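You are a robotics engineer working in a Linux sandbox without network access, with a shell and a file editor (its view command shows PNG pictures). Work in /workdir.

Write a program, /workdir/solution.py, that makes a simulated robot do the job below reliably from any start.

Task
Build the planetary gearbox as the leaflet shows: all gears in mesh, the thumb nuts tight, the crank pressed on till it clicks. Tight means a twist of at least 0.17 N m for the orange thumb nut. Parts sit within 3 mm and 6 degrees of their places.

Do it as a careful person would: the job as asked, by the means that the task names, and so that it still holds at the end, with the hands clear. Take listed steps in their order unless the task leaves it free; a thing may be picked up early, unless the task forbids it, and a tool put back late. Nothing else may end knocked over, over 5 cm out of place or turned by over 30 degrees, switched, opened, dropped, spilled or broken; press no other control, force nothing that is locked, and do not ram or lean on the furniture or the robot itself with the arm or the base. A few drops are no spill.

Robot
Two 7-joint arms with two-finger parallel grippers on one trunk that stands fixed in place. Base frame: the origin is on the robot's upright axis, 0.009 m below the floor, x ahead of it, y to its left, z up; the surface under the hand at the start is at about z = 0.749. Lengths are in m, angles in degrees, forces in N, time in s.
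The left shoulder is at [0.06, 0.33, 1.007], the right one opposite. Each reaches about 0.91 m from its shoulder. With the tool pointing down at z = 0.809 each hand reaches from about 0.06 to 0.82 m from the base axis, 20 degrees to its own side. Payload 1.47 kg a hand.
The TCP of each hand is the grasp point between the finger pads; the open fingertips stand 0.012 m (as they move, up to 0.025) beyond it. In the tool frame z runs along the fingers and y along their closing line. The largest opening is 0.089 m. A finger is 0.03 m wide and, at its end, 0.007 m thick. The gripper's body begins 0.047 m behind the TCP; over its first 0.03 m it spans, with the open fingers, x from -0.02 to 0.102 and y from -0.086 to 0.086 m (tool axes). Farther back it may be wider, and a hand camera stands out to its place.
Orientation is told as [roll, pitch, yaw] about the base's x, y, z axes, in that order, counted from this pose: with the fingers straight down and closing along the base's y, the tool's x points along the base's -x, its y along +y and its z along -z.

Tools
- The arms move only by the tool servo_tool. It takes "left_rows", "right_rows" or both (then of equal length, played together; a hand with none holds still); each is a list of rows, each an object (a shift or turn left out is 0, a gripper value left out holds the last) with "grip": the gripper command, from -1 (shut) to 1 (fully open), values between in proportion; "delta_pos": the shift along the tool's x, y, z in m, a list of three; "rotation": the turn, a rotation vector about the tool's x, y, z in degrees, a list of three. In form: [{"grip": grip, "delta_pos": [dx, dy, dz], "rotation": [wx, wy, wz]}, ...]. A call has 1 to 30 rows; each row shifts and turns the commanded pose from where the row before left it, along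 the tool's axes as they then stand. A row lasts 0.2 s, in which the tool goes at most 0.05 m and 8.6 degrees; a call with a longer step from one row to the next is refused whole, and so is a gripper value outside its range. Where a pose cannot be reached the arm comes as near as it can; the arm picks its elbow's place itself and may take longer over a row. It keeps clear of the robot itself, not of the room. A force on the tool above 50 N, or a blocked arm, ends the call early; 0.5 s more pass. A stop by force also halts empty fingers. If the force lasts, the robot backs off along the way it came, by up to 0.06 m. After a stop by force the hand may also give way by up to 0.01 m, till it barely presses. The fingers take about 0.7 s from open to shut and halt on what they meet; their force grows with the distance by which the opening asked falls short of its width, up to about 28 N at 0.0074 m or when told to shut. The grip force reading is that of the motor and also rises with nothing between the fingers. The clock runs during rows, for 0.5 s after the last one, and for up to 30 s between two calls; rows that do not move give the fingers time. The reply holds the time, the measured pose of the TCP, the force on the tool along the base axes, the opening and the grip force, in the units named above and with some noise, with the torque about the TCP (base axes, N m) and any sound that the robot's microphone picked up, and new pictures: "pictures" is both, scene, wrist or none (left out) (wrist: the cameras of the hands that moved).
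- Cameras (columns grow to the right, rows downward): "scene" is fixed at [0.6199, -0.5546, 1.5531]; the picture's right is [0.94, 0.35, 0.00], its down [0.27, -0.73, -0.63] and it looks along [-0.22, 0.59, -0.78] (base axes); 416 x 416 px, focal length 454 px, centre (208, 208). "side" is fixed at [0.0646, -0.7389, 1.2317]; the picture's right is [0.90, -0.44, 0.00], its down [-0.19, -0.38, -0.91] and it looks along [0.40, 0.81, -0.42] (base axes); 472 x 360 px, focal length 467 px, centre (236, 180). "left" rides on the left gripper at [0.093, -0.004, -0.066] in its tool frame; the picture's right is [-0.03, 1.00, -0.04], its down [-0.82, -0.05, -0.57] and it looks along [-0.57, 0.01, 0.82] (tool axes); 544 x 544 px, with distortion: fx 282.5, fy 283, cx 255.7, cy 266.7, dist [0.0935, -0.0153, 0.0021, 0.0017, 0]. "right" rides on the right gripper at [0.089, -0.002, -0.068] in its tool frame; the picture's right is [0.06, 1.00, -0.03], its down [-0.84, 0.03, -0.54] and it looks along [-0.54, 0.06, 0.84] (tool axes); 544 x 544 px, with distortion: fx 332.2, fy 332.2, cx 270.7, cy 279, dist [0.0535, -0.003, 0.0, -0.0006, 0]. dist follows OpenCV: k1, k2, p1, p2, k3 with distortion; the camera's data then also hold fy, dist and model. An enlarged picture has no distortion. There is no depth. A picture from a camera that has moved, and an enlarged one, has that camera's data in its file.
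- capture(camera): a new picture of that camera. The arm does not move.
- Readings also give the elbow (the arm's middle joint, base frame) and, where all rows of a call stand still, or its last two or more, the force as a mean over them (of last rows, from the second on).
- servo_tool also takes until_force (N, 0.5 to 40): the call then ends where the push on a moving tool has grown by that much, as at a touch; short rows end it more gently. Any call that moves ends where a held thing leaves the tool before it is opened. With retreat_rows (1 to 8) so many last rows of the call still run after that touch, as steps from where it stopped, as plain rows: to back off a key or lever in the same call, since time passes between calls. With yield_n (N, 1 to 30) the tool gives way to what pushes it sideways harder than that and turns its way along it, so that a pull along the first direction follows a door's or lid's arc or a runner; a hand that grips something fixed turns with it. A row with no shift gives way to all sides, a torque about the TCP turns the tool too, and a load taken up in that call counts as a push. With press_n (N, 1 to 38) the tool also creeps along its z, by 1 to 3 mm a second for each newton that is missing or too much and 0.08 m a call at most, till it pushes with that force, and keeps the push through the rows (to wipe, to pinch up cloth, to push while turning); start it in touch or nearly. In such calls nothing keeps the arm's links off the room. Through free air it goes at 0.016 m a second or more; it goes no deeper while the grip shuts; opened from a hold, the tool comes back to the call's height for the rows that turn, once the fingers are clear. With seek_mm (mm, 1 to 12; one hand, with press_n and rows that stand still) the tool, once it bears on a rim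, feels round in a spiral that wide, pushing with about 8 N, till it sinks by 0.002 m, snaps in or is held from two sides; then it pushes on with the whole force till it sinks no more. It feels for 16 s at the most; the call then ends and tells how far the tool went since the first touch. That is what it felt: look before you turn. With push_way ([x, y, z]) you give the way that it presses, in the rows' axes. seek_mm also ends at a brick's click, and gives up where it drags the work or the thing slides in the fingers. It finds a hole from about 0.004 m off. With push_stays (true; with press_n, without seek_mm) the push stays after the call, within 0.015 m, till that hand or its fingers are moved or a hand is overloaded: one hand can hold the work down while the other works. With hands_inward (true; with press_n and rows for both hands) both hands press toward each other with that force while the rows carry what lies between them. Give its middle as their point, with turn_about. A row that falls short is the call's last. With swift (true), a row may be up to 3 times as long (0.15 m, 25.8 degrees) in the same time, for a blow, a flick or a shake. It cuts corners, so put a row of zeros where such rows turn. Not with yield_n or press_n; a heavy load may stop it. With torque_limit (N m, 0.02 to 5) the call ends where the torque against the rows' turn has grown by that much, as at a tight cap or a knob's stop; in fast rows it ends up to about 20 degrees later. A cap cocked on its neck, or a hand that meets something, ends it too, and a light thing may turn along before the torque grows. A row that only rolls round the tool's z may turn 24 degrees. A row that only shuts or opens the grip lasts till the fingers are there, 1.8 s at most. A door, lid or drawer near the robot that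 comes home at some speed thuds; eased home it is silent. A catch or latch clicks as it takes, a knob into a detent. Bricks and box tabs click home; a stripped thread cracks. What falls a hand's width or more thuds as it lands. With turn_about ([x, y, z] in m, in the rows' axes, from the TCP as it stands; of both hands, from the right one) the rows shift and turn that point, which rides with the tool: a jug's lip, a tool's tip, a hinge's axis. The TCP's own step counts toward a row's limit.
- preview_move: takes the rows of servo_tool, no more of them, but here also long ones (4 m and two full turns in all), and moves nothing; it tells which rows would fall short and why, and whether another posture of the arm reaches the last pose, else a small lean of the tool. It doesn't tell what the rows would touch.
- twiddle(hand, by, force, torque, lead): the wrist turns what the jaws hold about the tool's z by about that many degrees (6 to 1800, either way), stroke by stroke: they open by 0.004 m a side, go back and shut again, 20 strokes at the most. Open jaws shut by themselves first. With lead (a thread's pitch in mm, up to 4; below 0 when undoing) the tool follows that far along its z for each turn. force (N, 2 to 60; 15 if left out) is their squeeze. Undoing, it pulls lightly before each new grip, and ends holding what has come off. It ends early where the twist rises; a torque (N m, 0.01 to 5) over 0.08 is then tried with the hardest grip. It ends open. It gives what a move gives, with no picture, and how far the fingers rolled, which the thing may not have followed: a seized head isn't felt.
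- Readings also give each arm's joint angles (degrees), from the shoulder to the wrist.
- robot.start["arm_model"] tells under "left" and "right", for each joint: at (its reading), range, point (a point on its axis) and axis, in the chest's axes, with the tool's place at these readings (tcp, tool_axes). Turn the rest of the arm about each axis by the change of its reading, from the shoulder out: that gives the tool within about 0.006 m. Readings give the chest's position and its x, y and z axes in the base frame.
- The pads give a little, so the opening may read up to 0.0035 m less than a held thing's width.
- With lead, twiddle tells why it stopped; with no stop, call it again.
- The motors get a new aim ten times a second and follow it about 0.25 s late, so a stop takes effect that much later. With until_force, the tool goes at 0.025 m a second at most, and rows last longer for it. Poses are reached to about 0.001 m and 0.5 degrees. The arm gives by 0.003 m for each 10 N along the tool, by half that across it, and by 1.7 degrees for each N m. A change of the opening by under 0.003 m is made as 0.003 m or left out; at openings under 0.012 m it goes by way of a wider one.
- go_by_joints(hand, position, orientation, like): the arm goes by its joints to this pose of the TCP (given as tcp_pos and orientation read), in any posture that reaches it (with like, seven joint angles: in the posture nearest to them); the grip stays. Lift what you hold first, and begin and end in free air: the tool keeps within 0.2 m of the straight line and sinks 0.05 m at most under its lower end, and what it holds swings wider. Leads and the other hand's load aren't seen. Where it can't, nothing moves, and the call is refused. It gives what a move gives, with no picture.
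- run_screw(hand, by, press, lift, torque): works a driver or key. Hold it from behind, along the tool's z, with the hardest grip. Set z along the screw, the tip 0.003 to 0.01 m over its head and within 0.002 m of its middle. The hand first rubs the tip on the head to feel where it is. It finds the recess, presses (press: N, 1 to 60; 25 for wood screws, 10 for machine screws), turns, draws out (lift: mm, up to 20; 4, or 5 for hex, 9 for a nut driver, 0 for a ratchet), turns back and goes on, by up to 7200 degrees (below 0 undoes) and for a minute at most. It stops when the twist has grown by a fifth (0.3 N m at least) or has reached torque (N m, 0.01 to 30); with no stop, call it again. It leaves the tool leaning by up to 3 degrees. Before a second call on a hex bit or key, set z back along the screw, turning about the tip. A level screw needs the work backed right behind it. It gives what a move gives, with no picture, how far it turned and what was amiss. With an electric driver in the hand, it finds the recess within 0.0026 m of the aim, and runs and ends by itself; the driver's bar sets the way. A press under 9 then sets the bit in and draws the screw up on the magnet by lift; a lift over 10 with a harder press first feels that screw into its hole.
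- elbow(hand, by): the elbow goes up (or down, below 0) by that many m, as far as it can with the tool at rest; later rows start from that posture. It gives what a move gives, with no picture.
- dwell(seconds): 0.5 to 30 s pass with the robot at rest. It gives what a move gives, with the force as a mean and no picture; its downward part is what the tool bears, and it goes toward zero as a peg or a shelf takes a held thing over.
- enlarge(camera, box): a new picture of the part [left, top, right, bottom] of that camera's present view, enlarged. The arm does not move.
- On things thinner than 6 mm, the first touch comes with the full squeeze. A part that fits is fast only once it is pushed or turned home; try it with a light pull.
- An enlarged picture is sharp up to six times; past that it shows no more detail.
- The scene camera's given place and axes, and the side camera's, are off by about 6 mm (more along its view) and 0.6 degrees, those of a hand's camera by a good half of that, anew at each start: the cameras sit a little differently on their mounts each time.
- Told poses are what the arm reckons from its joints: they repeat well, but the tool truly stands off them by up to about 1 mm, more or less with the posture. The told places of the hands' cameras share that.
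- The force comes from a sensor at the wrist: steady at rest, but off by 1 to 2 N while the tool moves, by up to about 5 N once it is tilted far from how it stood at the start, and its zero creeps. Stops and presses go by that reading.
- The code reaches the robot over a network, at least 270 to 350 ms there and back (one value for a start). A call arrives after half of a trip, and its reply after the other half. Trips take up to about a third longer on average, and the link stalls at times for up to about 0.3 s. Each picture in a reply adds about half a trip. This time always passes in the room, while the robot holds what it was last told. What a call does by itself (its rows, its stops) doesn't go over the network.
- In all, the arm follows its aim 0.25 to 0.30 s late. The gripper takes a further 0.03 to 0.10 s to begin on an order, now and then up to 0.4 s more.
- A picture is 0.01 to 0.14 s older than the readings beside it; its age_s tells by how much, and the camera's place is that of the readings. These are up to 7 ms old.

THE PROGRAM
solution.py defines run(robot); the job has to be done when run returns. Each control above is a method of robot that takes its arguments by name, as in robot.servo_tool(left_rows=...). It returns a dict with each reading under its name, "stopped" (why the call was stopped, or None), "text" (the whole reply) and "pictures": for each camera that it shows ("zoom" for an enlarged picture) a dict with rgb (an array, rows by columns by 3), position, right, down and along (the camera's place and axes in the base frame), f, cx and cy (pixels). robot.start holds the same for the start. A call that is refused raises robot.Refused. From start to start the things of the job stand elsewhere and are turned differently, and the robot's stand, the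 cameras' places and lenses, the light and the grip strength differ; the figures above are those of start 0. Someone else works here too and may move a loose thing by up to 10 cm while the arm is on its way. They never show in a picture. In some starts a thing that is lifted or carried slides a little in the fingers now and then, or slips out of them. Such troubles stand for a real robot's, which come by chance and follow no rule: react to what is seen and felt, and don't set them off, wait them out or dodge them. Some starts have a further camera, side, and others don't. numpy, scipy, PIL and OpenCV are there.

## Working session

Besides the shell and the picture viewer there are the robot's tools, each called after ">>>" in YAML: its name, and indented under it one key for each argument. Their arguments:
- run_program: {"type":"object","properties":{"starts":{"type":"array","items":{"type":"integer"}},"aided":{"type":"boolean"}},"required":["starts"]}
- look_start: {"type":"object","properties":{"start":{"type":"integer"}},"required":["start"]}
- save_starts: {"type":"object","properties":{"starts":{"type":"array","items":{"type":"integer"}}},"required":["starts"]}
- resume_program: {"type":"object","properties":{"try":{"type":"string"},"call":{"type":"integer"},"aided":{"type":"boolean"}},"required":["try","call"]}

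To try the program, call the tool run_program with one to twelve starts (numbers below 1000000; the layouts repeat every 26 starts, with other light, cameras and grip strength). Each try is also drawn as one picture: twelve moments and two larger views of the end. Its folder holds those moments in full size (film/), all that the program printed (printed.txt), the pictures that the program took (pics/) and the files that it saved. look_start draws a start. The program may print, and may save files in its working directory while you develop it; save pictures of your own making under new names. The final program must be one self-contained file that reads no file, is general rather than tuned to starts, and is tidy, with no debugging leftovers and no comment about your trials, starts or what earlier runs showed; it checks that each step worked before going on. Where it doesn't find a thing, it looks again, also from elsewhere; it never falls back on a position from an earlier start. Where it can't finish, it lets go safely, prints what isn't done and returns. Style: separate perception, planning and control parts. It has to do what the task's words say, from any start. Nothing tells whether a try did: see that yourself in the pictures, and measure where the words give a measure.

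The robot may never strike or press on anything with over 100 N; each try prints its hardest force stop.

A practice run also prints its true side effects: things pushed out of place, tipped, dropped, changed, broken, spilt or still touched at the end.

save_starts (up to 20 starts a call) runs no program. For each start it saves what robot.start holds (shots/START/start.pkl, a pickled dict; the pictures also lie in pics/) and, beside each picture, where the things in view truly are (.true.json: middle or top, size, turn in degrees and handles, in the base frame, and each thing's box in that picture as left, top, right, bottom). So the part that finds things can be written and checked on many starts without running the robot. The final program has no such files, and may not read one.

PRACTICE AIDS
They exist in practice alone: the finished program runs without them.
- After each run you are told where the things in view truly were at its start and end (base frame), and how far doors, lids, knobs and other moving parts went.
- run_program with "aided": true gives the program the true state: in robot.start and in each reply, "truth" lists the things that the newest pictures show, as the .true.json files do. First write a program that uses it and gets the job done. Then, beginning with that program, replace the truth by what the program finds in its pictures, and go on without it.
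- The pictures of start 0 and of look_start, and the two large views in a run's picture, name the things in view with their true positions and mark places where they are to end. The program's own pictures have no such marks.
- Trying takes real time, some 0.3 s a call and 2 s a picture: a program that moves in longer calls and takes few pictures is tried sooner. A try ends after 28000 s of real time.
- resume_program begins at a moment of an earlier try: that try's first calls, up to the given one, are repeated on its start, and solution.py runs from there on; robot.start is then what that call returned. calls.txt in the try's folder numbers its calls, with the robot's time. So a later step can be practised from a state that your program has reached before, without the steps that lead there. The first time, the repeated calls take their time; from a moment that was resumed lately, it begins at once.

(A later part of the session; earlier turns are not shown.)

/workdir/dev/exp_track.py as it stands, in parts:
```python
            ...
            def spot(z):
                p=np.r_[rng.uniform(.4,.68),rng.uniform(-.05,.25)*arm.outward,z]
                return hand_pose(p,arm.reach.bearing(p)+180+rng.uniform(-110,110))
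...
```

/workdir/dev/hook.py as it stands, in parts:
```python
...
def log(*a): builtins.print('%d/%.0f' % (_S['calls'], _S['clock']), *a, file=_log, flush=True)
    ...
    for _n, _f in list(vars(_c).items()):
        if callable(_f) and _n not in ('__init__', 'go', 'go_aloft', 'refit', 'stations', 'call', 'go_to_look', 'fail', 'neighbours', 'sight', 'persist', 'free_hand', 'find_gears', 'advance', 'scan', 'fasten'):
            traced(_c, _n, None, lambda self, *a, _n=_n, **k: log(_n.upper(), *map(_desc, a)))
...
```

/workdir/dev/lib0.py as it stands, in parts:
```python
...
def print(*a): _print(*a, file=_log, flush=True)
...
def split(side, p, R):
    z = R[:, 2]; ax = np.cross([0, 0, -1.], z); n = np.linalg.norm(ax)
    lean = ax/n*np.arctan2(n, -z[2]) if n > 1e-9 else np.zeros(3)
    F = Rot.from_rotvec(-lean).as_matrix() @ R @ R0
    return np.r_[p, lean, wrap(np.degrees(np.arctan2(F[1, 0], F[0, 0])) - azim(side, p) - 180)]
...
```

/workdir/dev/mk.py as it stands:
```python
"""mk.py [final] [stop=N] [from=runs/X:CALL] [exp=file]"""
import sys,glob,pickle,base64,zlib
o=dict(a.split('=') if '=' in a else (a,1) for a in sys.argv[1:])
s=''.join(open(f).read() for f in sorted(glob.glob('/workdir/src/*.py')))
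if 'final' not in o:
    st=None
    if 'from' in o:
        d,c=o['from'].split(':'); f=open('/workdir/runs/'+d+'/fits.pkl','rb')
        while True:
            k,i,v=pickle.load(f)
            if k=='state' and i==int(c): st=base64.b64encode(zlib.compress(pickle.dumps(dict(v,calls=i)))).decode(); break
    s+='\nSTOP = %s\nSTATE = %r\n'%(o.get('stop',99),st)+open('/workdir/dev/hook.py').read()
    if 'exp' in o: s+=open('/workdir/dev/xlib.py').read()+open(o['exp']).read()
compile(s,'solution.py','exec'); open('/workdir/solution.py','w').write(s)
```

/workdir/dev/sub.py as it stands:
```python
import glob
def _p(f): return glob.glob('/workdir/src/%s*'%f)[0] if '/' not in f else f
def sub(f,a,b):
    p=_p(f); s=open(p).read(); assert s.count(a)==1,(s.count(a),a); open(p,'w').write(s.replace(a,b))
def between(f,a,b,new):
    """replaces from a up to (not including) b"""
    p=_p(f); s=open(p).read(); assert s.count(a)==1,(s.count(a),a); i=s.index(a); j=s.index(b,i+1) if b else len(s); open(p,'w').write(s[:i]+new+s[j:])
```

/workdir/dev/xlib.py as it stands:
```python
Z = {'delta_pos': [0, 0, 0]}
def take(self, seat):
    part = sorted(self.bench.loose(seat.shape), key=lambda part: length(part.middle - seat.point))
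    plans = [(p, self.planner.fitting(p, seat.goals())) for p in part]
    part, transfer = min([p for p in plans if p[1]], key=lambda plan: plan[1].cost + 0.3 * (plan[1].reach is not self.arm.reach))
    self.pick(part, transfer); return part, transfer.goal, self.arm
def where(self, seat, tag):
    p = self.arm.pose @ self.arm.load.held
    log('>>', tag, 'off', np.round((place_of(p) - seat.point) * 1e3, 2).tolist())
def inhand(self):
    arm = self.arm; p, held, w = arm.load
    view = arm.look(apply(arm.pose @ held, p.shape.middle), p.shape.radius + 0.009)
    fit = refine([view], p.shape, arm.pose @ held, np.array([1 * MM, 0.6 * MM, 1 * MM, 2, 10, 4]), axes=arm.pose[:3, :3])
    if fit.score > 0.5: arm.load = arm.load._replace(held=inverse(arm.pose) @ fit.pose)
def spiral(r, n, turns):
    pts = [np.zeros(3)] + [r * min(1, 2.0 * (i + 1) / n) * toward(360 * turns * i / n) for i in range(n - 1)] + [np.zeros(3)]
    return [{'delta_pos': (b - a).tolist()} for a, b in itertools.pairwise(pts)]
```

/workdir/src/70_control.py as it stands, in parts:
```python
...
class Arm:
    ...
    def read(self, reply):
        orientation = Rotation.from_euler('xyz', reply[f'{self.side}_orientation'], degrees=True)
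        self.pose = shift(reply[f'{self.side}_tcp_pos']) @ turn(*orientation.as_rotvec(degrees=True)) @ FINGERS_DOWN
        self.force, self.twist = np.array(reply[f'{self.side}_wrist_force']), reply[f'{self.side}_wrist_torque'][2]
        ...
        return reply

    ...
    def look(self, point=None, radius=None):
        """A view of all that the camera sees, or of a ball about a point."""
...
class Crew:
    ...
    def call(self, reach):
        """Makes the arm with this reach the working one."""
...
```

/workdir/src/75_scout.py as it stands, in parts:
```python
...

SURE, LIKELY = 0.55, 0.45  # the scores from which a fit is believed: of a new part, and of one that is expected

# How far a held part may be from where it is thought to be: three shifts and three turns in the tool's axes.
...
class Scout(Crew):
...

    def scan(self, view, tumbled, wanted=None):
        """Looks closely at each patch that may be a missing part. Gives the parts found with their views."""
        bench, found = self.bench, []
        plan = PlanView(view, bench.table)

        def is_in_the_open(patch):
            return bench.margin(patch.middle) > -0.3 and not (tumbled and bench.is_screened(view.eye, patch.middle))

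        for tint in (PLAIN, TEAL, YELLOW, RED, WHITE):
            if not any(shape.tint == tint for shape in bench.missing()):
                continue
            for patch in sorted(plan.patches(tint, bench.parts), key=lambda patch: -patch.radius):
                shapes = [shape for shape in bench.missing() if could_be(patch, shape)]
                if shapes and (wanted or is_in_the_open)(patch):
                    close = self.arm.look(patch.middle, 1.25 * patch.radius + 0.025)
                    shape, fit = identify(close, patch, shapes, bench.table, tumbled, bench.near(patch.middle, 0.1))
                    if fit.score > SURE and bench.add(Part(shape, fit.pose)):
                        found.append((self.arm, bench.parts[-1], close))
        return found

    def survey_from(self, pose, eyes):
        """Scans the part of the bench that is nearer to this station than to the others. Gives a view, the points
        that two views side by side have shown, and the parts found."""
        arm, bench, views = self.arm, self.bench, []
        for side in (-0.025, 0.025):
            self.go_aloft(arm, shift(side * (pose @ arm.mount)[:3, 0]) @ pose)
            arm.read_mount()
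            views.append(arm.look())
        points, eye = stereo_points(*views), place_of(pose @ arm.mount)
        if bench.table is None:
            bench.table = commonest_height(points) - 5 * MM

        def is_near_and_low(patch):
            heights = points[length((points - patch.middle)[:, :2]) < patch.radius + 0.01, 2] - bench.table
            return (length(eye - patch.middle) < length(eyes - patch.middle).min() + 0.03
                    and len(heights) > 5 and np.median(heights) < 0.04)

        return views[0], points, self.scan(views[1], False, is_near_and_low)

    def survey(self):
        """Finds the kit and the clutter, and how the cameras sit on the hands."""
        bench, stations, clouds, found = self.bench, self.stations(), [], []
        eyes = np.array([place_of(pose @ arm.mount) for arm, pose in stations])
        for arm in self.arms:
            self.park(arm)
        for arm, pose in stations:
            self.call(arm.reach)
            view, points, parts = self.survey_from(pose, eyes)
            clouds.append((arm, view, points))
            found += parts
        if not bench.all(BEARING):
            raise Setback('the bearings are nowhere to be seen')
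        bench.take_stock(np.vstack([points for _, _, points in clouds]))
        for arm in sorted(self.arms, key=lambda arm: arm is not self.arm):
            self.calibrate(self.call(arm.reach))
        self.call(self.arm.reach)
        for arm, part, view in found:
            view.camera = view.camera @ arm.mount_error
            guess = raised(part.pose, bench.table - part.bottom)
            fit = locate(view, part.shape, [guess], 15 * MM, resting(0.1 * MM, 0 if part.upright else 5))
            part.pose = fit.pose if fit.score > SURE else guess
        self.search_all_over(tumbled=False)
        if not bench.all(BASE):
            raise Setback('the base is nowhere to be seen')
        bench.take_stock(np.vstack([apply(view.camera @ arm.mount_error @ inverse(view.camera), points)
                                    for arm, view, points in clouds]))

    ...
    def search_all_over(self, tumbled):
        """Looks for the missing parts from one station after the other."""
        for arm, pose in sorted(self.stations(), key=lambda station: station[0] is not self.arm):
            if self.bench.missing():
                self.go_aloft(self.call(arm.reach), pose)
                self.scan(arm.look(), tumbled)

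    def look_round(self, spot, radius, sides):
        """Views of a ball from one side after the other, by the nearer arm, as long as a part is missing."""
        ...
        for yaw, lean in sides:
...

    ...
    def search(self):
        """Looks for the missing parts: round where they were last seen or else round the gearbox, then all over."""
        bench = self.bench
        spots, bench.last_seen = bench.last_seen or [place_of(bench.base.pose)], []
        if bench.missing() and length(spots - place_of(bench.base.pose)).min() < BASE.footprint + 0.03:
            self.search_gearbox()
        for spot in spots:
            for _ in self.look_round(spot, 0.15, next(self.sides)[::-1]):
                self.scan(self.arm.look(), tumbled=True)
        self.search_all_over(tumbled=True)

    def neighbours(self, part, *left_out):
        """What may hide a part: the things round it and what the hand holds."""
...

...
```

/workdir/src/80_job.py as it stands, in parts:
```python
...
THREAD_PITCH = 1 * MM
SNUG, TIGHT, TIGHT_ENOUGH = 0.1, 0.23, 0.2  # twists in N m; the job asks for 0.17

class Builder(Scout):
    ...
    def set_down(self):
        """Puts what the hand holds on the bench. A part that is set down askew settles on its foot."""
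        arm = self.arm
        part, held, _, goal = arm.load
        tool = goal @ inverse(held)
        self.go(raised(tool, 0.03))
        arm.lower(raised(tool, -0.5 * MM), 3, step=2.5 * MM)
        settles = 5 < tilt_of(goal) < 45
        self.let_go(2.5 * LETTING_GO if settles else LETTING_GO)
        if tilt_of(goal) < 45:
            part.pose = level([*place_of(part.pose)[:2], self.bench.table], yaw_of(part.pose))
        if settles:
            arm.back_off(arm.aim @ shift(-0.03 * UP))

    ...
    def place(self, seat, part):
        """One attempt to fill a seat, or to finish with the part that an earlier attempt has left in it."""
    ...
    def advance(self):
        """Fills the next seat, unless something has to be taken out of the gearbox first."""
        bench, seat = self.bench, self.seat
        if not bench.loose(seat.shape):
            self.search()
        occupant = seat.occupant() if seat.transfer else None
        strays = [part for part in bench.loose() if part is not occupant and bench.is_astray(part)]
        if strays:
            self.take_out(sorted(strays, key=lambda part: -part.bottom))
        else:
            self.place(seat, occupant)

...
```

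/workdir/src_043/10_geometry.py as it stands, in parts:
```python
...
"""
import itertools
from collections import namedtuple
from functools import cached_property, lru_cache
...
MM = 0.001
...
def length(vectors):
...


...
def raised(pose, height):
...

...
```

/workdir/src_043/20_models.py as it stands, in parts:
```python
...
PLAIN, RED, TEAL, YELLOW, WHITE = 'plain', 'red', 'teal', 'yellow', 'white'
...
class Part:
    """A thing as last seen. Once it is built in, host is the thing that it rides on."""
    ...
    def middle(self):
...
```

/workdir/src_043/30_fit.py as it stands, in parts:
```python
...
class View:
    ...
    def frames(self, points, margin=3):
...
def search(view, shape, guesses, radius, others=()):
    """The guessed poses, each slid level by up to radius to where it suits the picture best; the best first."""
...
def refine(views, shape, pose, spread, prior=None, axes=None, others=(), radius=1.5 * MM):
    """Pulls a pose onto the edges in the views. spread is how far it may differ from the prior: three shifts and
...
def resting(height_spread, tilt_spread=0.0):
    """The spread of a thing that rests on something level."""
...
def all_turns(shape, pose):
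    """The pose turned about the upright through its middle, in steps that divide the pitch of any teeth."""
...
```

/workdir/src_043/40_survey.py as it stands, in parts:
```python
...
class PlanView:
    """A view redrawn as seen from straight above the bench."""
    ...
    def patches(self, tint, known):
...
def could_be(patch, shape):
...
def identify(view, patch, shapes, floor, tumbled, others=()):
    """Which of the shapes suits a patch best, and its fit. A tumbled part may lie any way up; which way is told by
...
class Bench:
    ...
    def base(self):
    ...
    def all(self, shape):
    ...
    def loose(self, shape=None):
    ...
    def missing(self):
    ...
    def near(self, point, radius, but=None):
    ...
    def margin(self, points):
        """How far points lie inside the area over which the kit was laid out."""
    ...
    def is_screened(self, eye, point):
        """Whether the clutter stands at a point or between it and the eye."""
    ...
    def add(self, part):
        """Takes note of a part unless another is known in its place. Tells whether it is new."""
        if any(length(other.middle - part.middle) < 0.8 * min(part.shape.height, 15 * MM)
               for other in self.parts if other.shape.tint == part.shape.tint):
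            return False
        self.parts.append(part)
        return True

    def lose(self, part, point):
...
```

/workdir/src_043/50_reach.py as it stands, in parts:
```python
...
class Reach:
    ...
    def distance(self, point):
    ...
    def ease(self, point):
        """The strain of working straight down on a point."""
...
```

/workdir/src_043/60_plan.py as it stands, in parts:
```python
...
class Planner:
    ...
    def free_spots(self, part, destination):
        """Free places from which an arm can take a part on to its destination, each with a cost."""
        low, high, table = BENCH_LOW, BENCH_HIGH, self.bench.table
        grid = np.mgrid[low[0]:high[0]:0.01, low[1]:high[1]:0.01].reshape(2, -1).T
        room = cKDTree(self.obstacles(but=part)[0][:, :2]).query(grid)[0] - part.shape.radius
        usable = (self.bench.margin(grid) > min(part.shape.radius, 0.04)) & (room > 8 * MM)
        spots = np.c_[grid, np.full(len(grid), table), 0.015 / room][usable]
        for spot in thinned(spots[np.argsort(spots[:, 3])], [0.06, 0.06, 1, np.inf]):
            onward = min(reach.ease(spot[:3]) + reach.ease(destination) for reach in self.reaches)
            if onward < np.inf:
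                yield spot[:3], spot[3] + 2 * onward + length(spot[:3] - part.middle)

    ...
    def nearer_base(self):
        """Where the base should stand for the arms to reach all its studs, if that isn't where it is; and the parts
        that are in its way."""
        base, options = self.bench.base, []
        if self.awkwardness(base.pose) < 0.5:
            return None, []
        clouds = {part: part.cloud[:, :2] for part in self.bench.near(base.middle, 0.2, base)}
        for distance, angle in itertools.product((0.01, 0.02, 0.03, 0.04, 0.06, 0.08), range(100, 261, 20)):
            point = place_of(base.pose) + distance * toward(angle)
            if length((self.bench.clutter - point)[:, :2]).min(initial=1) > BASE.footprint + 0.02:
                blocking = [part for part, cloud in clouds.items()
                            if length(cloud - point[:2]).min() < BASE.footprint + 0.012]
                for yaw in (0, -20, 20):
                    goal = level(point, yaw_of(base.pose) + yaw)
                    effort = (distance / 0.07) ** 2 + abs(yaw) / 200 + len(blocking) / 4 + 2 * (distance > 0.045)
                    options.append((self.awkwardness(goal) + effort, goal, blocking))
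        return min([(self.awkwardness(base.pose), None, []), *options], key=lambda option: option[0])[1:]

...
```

View /workdir/v/a.png

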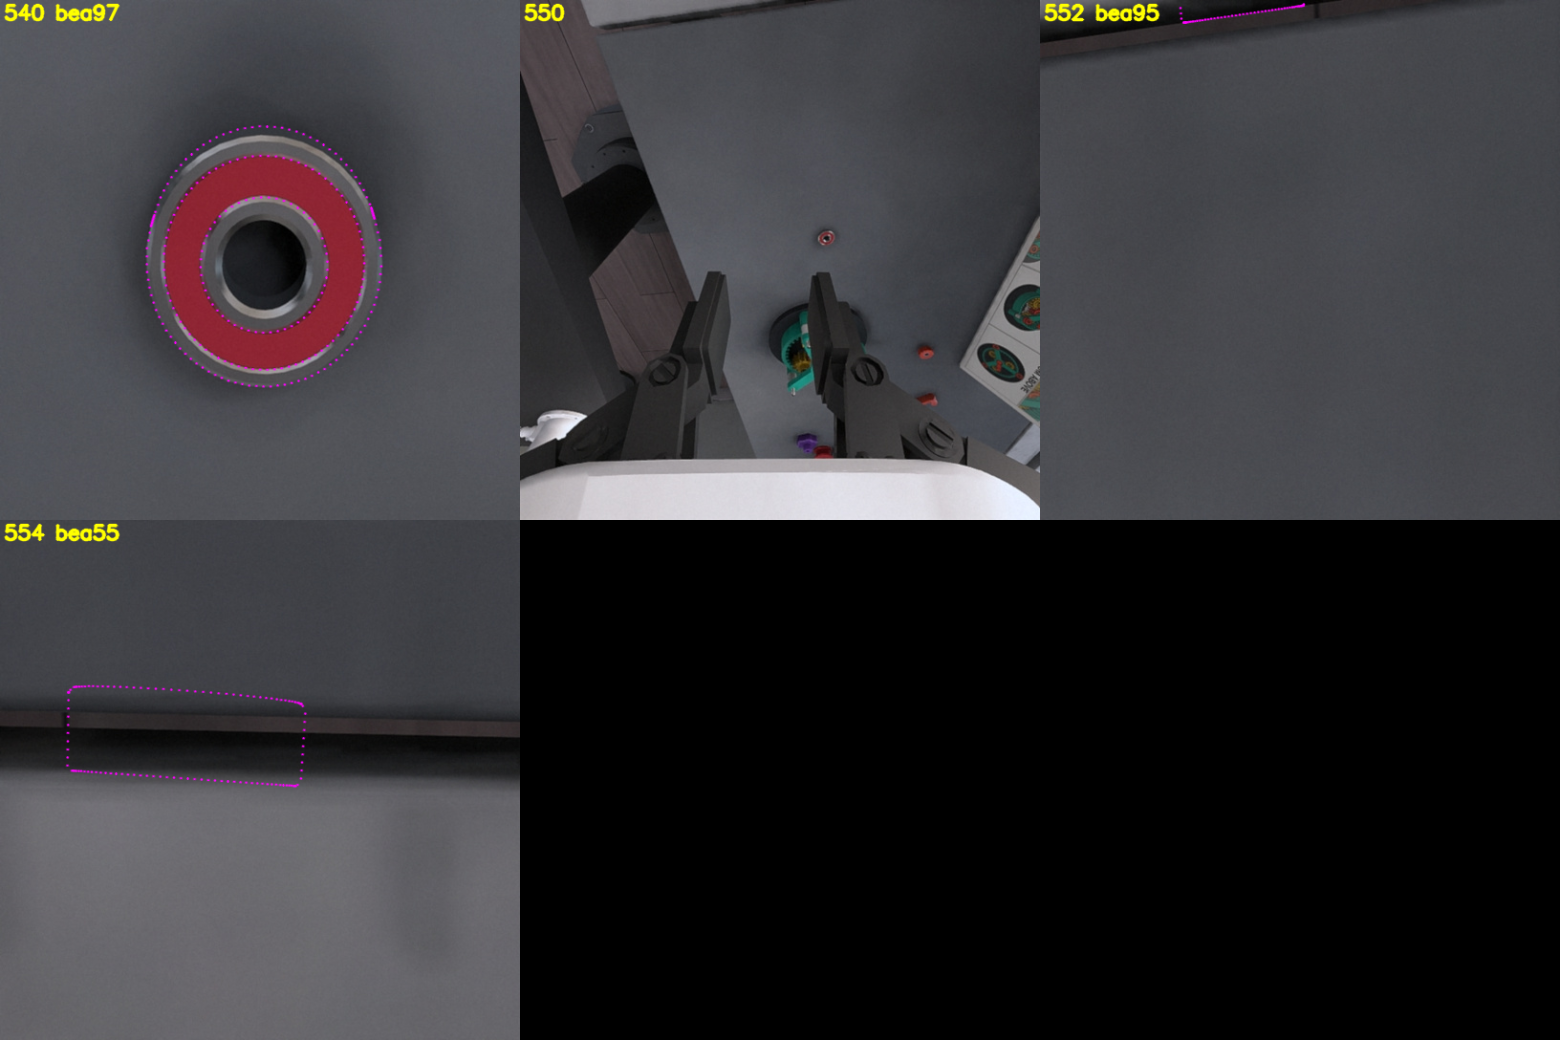

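```bash
cd /workdir && python3 - <<'E'
exec(open('/workdir/dev/sub.py').read())
sub('75',"""SURE, LIKELY = 0.55, 0.45  # the scores from which a fit is believed: of a new part, and of one that is expected
""","""# The scores from which a fit is believed: of a part that is expected, of a new one, and without a second look.
LIKELY, SURE, BEYOND_DOUBT = 0.45, 0.55, 0.72
""")
between('75',"    def scan(self","    def survey_from",'''    def scan(self, view, tumbled, wanted=None):
        """Looks closely at each patch that may be a missing part, and takes note of the best fits.
        Gives the parts found with their views."""
        bench, found = self.bench, []
        plan = PlanView(view, bench.table)

        def is_in_the_open(patch):
            return bench.margin(patch.middle) > -0.3 and not (tumbled and bench.is_screened(view.eye, patch.middle))

        def fits_of(tint):
            for patch in plan.patches(tint, bench.parts):
                shapes = [shape for shape in bench.missing() if could_be(patch, shape)]
                if shapes and (wanted or is_in_the_open)(patch):
                    close = self.arm.look(patch.middle, 1.25 * patch.radius + 0.025)
                    yield *identify(close, patch, shapes, bench.table, tumbled, bench.near(patch.middle, 0.1)), close

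        for tint in (PLAIN, TEAL, YELLOW, RED, WHITE):
            fits = fits_of(tint) if any(shape.tint == tint for shape in bench.missing()) else ()
            for shape, fit, close in sorted(fits, key=lambda option: -option[1].score):
                part = Part(shape, fit.pose)
                if fit.score > SURE and close.frames(part.cloud).mean() > 0.6 and bench.add(part):
                    found.append((self.arm, part, close))
        return found

    def confirm(self, part):
        """Keeps a find only if it is also seen well from close by, from two sides."""
        self.bench.parts.remove(part)
        with contextlib.suppress(Setback):
            views = list(self.look_round(part.middle, part.shape.radius + 18 * MM, ((-50, 0), (50, 0))))
            others, spread = self.neighbours(part), resting(4 * MM, 0 if part.upright else 5)
            guess = search(views[0], part.shape, [part.pose], 12 * MM, others)[0].pose
            fit = refine(views, part.shape, guess, spread, others=others, radius=4 * MM)
            part.pose = fit.pose
            if fit.score > SURE and self.bench.add(part):
                self.bench.lay_down(part)

    def sweep(self, tumbled):
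        """Looks for the missing parts in all that the camera sees now."""
        for _, part, _ in self.scan(self.arm.look(), tumbled):
            self.confirm(part)

''')
sub('75',"""        self.call(self.arm.reach)
        for arm, part, view in found:
""","""        self.call(self.arm.reach)
        for arm, part, view in found:
""")
sub('75',"""            part.pose = fit.pose if fit.score > SURE else guess
        self.search_all_over""","""            part.pose = fit.pose if fit.score > SURE else guess
            if fit.score < BEYOND_DOUBT:
                self.confirm(part)
        self.search_all_over""")
sub('75',"""                self.scan(arm.look(), tumbled)
""","""                self.sweep(tumbled)
""")
sub('75',"""                self.scan(self.arm.look(), tumbled=True)
        self.search_all_over(tumbled=True)
""","""                self.sweep(tumbled=True)
        self.search_all_over(tumbled=True)
""")
sub('75',"BASE.footprint + 0.03:","BASE.footprint + 0.08:")
sub('40','''        """Takes note of a part unless another is known in its place. Tells whether it is new."""
        if any(length(other.middle - part.middle) < 0.8 * min(part.shape.height, 15 * MM)
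               for other in self.parts if other.shape.tint == part.shape.tint):
            return False
        self.parts.append(part)
        return True
''','''        """Takes note of a part if its like is missing and no other is known in its place. Tells whether it did."""
        is_new = part.shape in self.missing() and all(
            length(other.middle - part.middle) > 0.8 * min(part.shape.height, 15 * MM)
            for other in self.parts if other.shape.tint == part.shape.tint)
        if is_new:
            self.parts.append(part)
        return is_new

    def lay_down(self, part):
        """Takes it that a part lies on the bench, unless it is so high that another may be under it."""
        if part.bottom < self.table + 5 * MM:
            part.pose = raised(part.pose, self.table - part.bottom)
''')
sub('10',"import itertools\n","import contextlib\nimport itertools\n")
sub('80',"""        if settles:
            arm.back_off""","""        self.bench.lay_down(part)
        if settles:
            arm.back_off""")
sub('80',"""        if not bench.loose(seat.shape):
            self.search()
""","""        if not bench.loose(seat.shape):
            self.search_all_over(tumbled=False)
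            self.search()
""")
sub('60',"""        usable = (self.bench.margin(grid) > min(part.shape.radius, 0.04)) & (room > 8 * MM)
""","""        usable = (self.bench.margin(grid) > min(part.shape.radius, 0.04)) & (room > 8 * MM)
        usable &= length(grid - part.middle[:2]) > 0.03
""")
sub('60',"""            onward = min(reach.ease(spot[:3]) + reach.ease(destination) for reach in self.reaches)
""","""            onward = min(reach.ease(spot[:3]) + 5 * max(reach.distance(spot[:3]) - 0.57, 0) + reach.ease(destination)
                         for reach in self.reaches)
""")
sub('80',"0.1, 0.23, 0.2 ","0.1, 0.25, 0.21 ")
E
sed -n 95,270p src/30_fit.py
```

```text
    angles = np.linspace(0, 2 * np.pi, max(12, int(2 * np.pi * circle.radius * MM / spacing)), endpoint=False)
    radial = np.c_[np.cos(angles), np.sin(angles), 0 * angles]
    points = apply(pose, (radial * circle.radius + [*circle.at, circle.z]) * MM)
    pixels = view.project(points)
    along = unit(np.roll(pixels, -1, axis=0) - np.roll(pixels, 1, axis=0))
    seen = unit(view.eye - points) @ pose[:3, 2] * circle.facing > 0.2
    normals = along[:, ::-1] * [-1, 1] * circle.outward * circle.facing
    return Outline(points[seen], normals[seen], np.full(seen.sum(), circle.tint))


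def outline(view, shape, pose, others=(), coarseness=1.0):
    """The points of a shape's outline that the view should show, with their outward normals in the picture."""
    eye, pixel = view.eye, view.pixel_size(apply(pose, shape.middle))
    spacing = coarseness * max(1.5 * pixel, 0.3 * MM + shape.radius / 70)
    things = [view.hand, Part(shape, pose), *others]
    rim = silhouette(view, shape, pose, spacing)
    beside = rim.points + max(1.5 * pixel, 0.3 * MM) * rim.normals @ view.camera[:3, :2].T
    pieces = [rim] + [circle_outline(view, circle, pose, spacing) for circle in shape.circles]
    points, normals, tints = (np.concatenate(column) for column in zip(*pieces))
    covered = np.r_[hidden(eye, beside, things, rim.tints), hidden(eye, points[len(beside):], things, slack=2 * MM)]
    keep = view.frames(points) & ~covered
    return Outline(points[keep], normals[keep], tints[keep])


def search(view, shape, guesses, radius, others=()):
    """The guessed poses, each slid level by up to radius to where it suits the picture best; the best first."""
    pixel = view.pixel_size(apply(guesses[0], shape.middle))
    shrink = max(1.0, (0.25 * MM + max(shape.radius / 120, radius / 60)) / pixel)
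    small = cv2.resize(view.rgb, None, fx=1 / shrink, fy=1 / shrink, interpolation=cv2.INTER_AREA)
    span = int(np.ceil(radius / pixel / shrink))
    windows, fits, longest = {}, [], 10
    for tint in {piece.tint for piece in (*shape.solids, *shape.circles)}:
        strength = cv2.GaussianBlur(tint_strength(small, tint), (0, 0), 0.8)
        fall = -np.dstack(np.gradient(strength)[::-1])
        fall /= length(fall)[..., None] + 0.03
        fall = np.pad(fall, ((span + 1, span + 1), (span + 1, span + 1), (0, 0)))
        windows[tint] = np.lib.stride_tricks.sliding_window_view(fall, (2 * span + 1,) * 2, axis=(0, 1))
    for pose in guesses:
        edges = outline(view, shape, pose, others, coarseness=2)
        cells = np.round((view.project(edges.points) + 0.5) / shrink + 0.5).astype(int)
        total = np.zeros((2 * span + 1,) * 2)
        for tint, window in windows.items():
            mine = edges.tints == tint
            match = np.einsum('nkij,nk->nij', window[cells[mine, 1], cells[mine, 0]],
                              edges.normals[mine].astype(np.float32))
            total += (np.abs(match) if tint == PLAIN else np.maximum(match, -0.5 * match * (tint == WHITE))).sum(0)
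        row, column = np.unravel_index(total.argmax(), total.shape)
        middle = apply(pose, shape.middle)
        ray = view.rays(view.project(middle[None]) + shrink * np.array([column - span, row - span]))[0]
        moved = view.eye + ray * (middle[2] - view.camera[2, 3]) / min(ray[2], -0.05)
        fits.append(Fit(shift(moved - middle) @ pose if total.any() else pose, total.max() - 0.2 * len(cells)))
        longest = max(longest, len(cells))
    return sorted((Fit(pose, evidence / longest) for pose, evidence in fits), key=lambda fit: -fit.score)


def edge_profiles(view, edges, span):
    """How strong an edge of the right colour lies at each pixel step along each outline point's normal."""
    steps = np.arange(-span - 3, span + 4)
    lines = view.project(edges.points)[:, None] + edges.normals[:, None] * steps[:, None]
    across = edges.normals[:, None, ::-1] * [1, -1]
    colours = sum(cv2.remap(view.rgb, (lines + side * across).astype(np.float32), None, cv2.INTER_LINEAR,
                            borderMode=cv2.BORDER_REPLICATE) for side in (-1, 0, 1)) / 3
    inner, outer = colours[:, 2:-4], colours[:, 4:-2]
    profiles = length(inner - outer) / (colours.mean(axis=(1, 2))[:, None] + 25)
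    for tint in set(edges.tints) - {PLAIN}:
        mine = edges.tints == tint
        strength = tint_strength(colours[mine], tint)
        fall = strength[:, 1:-5] - strength[:, 5:-1]
        profiles[mine] *= np.clip(fall / 0.12, 0.4 if tint == WHITE else 0.0, 1.0)
    return profiles


def nearest_edges(profiles, expected, width):
    """For each profile the place and strength of its best peak near the expected step."""
    before, here, after = profiles[:, :-2], profiles[:, 1:-1], profiles[:, 2:]
    steps = np.arange(here.shape[1]) - here.shape[1] // 2
    places = steps + np.clip((after - before) / (2 * (2 * here - before - after) + 1e-9), -0.5, 0.5)
    peaks = np.where((here >= before) & (here > after), here, 0)
    best = (peaks / (peaks + 0.3) * np.exp(-0.5 * ((places - expected[:, None]) / width) ** 2)).argmax(axis=1)
    rows = np.arange(len(best))
    return places[rows, best], peaks[rows, best]


def refine(views, shape, pose, spread, prior=None, axes=None, others=(), radius=1.5 * MM):
    """Pulls a pose onto the edges in the views. spread is how far it may differ from the prior: three shifts and
    three turns, along and about axes. The score is the share of the outline that then lies on an edge."""
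    prior = pose if prior is None else prior
    axes = np.eye(3) if axes is None else axes
    spread = np.r_[spread[:3], np.radians(spread[3:])] + 1e-7
    score, leeway = 0.0, max(0.3 * MM, shape.radius / 130)
    for radii in ((radius, radius, radius / 2), (radius / 2, 0.4 * MM, 0.25 * MM, 0.25 * MM)):
        sights = []
        for view in views:
            edges = outline(view, shape, pose, others)
            if len(edges.points) >= 12:
                pixel = view.pixel_size(apply(pose, shape.middle))
                profiles = edge_profiles(view, edges, int(2 * radii[0] / pixel) + 4)
                sights.append((view, apply(inverse(pose), edges.points), edges, pixel, profiles))
        if not sights:
            return Fit(pose, 0.0)
        for width in radii:
            middle = apply(pose, shape.middle)
            drift = np.r_[(middle - apply(prior, shape.middle)) @ axes,
                          np.radians(turn_of(pose @ inverse(prior))) @ axes]
            rows, wanted, matched = [np.diag(1 / spread)], [-drift / spread], []
            for view, model, edges, pixel, profiles in sights:
                points = apply(pose, model)
                now = ((view.project(points) - view.project(edges.points)) * edges.normals).sum(axis=1)
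                tolerance = max(width / pixel, 1.0)
                found, strength = nearest_edges(profiles, now, tolerance)
                miss = found - now
                local = view.local(points)
                pull = np.c_[edges.normals, -(edges.normals * local[:, :2]).sum(axis=1) / local[:, 2]]
                pull = pull * (view.focal / local[:, 2:]) @ view.camera[:3, :3].T
                trust = strength ** 2 / (strength ** 2 + 0.08 ** 2) / (1 + (2 * miss / tolerance) ** 2) ** 2
                weight = np.sqrt(trust * min(1.0, 60 / len(miss))) / max(0.4, 0.1 * MM / pixel)
                rows.append(np.c_[pull @ axes, np.cross(points - middle, pull) @ axes] * weight[:, None])
                wanted.append(miss * weight)
                matched.append((strength > 0.05) & (np.abs(miss) * pixel < max(0.9 * pixel, leeway)))
            step = np.linalg.lstsq(np.vstack(rows), np.concatenate(wanted), rcond=None)[0]
            pose = shift(middle + axes @ step[:3]) @ turn(*np.degrees(axes @ step[3:])) @ shift(-middle) @ pose
            score = np.concatenate(matched).mean()
    return Fit(pose, score)


def resting(height_spread, tilt_spread=0.0):
    """The spread of a thing that rests on something level."""
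    return np.array([0.05, 0.05, height_spread, tilt_spread, tilt_spread, 30])


def all_turns(shape, pose):
    """The pose turned about the upright through its middle, in steps that divide the pitch of any teeth."""
    period = shape.period if abs(pose[2, 2]) > 0.99 else 360
    middle = apply(pose, shape.middle)
    return [shift(middle) @ turn(z=angle) @ shift(-middle) @ pose
            for angle in np.arange(0, max(period, 1), 10 / 3 if shape.radius > 0.04 else 7.5)]


def all_attitudes(shape, middle):
    """Poses of a shape round a point, turned every way that it could fall; a wide part doesn't turn over."""
    wide = shape.radius > 0.04
    step, poses = 9 if wide else 18, []
    for tilt in range(0, (36 if wide else 90 if shape in TWO_FACED else 180) + 1, step):
        sides = np.linspace(0, 360, max(1, round(360 / step * np.sin(np.radians(tilt)))), endpoint=False)
        spins = range(0, max(shape.period, 1), 20 if shape is CRANK else 5 if wide else 10)
        poses += [shift(middle) @ turn(*tilt * toward(side)) @ turn(z=spin) @ shift(-shape.middle)
                  for side, spin in itertools.product(sides, spins)]
    return poses


def right_way_up(shape, pose):
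    """The pose, turned over if it points down and the shape is the same at both ends."""
    turned_over = pose @ shift(2 * shape.middle) @ turn(x=180)
    return turned_over if shape in TWO_FACED and pose[2, 2] < 0 else pose


def nearest_alike(shape, pose, earlier):
    """Of the poses in which the shape looks the same, the one nearest to an earlier pose."""
    turned_by = yaw_of(inverse(earlier) @ pose)
    return pose @ turn(z=(wrap(turned_by, shape.period) if shape.period else 0) - turned_by)


def locate(view, shape, guesses, radius, spread, others=()):
    """The best fit of a shape within radius of any of the guessed poses."""
    pairs = [(rough, refine([view], shape, rough.pose, spread, others=others))
             for rough in search(view, shape, guesses, radius, others)[:2]]
    return max(pairs, key=lambda pair: 3 * pair[0].score + pair[1].score)[1]


def locate_nearby(view, part, others):
    """The fit of a part whose place is nearly known. Glints can look like its edges, so a nearer fit is preferred."""
    spread = np.array([1 * MM, 1 * MM, 0, 0, 0, 0])
    fits = [locate(view, part.shape, [part.pose], radius * MM, spread, others) for radius in (0.5, 1.2, 2.5)]
    return max(fits, key=lambda fit: fit.score - length(place_of(fit.pose) - place_of(part.pose)) / (25 * MM))
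```

```bash
cd /workdir && python3 - <<'E'
import glob,re,collections
for d in sorted(d for a in ('043','045') for d in glob.glob('/workdir/runs/%s*'%a)):
    t=open(d+'/log.txt').read()
    s=[float(x) for x in re.findall(r'fit \[\d+\] gearbox base.* s(-?[\d.]+)',t)]
    print(d.split('start')[-1],[round(100*x) for x in s][:10],end='; ')
E
python3 dev/show.py 043_start27 54 145-152 >/dev/null; python3 - <<'E'
import cv2
im=cv2.imread('/workdir/v/a.png'); print(im.shape); cv2.imwrite('/workdir/v/a.png',im[:520])
E
```

```text
19 [86, 87, 93, 92, 90, 92, 92, 93, 88]; 20 [88, 86, 97, 96, 96, 94, 96, 90]; 23 [65, 69, 85, 77, 92, 90, 86, 89, 87]; 26 [75, 79, 93, 93, 95, 92, 94, 93]; 27 [33, 62, 48, 65, 85, 96, 94, 94, 90]; 28 [92, 95, 98, 95, 96, 91, 97, 94]; 29 [84, 78, 96, 86, 97, 92, 95, 93, 90]; 31 [62, 62, 95, 90, 92, 90, 88, 93]; 32 [89, 91, 95, 92, 94, 92, 95, 93]; 36 [28, 83, 83, 89, 92, 93, 83, 94, 91, 86]; 38 [91, 89, 80, 84, 93, 86, 92, 71]; 59 [87, 92, 94, 92, 92, 93, 92, 91]; 30 [65, 74, 88, 84, 87, 80, 92, 98, 94]; 34 [27, 22, 90, 91, 93, 98, 87, 95, 94, 92]; 35 [29, 36, 48, 59, 87, 97, 90, 96, 93, 90]; 39 [72, 78, 92, 91, 90, 93, 88, 96]; 40 [84, 91, 95, 94, 88, 89, 91, 91]; 42 [88, 92]; 43 [81, 76, 94, 93, 94, 91, 93, 89]; 47 [87, 83, 97, 96, 94, 95, 95, 95]; 48 [89, 89, 94, 92, 91, 93, 96, 93]; 50 [86, 89, 94, 95, 92, 93, 94, 92]; (544, 544, 3)
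```

View /workdir/v/a.png

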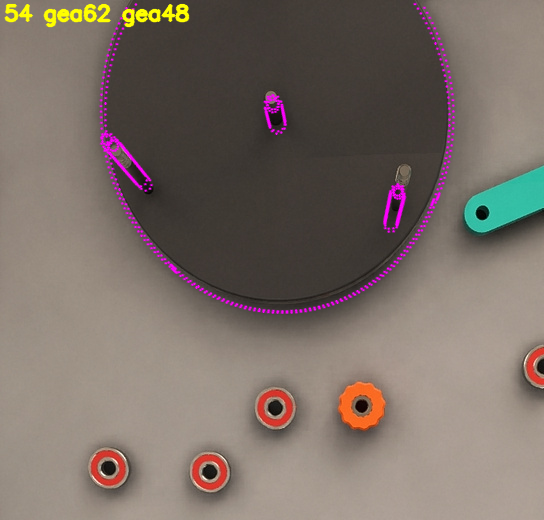

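```bash
cd /workdir && python3 - <<'E'
exec(open('/workdir/dev/sub.py').read())
sub('75',"search(views[0], part.shape, [part.pose], 12 * MM, others)","search(views[0], part.shape, all_turns(part.shape, part.pose), 12 * MM, others)")
sub('60',"(0.01, 0.02, 0.03, 0.04, 0.06, 0.08), range(100, 261, 20))","(0.01, 0.02, 0.03, 0.04, 0.06, 0.08, 0.12), range(100, 261, 20))")
E
awk 'length>120' src/*.py; sed -i "s/'scan', 'fasten')/'scan', 'fasten', 'sweep')/" dev/hook.py; python3 dev/mk.py
```

```text
(no output)
```

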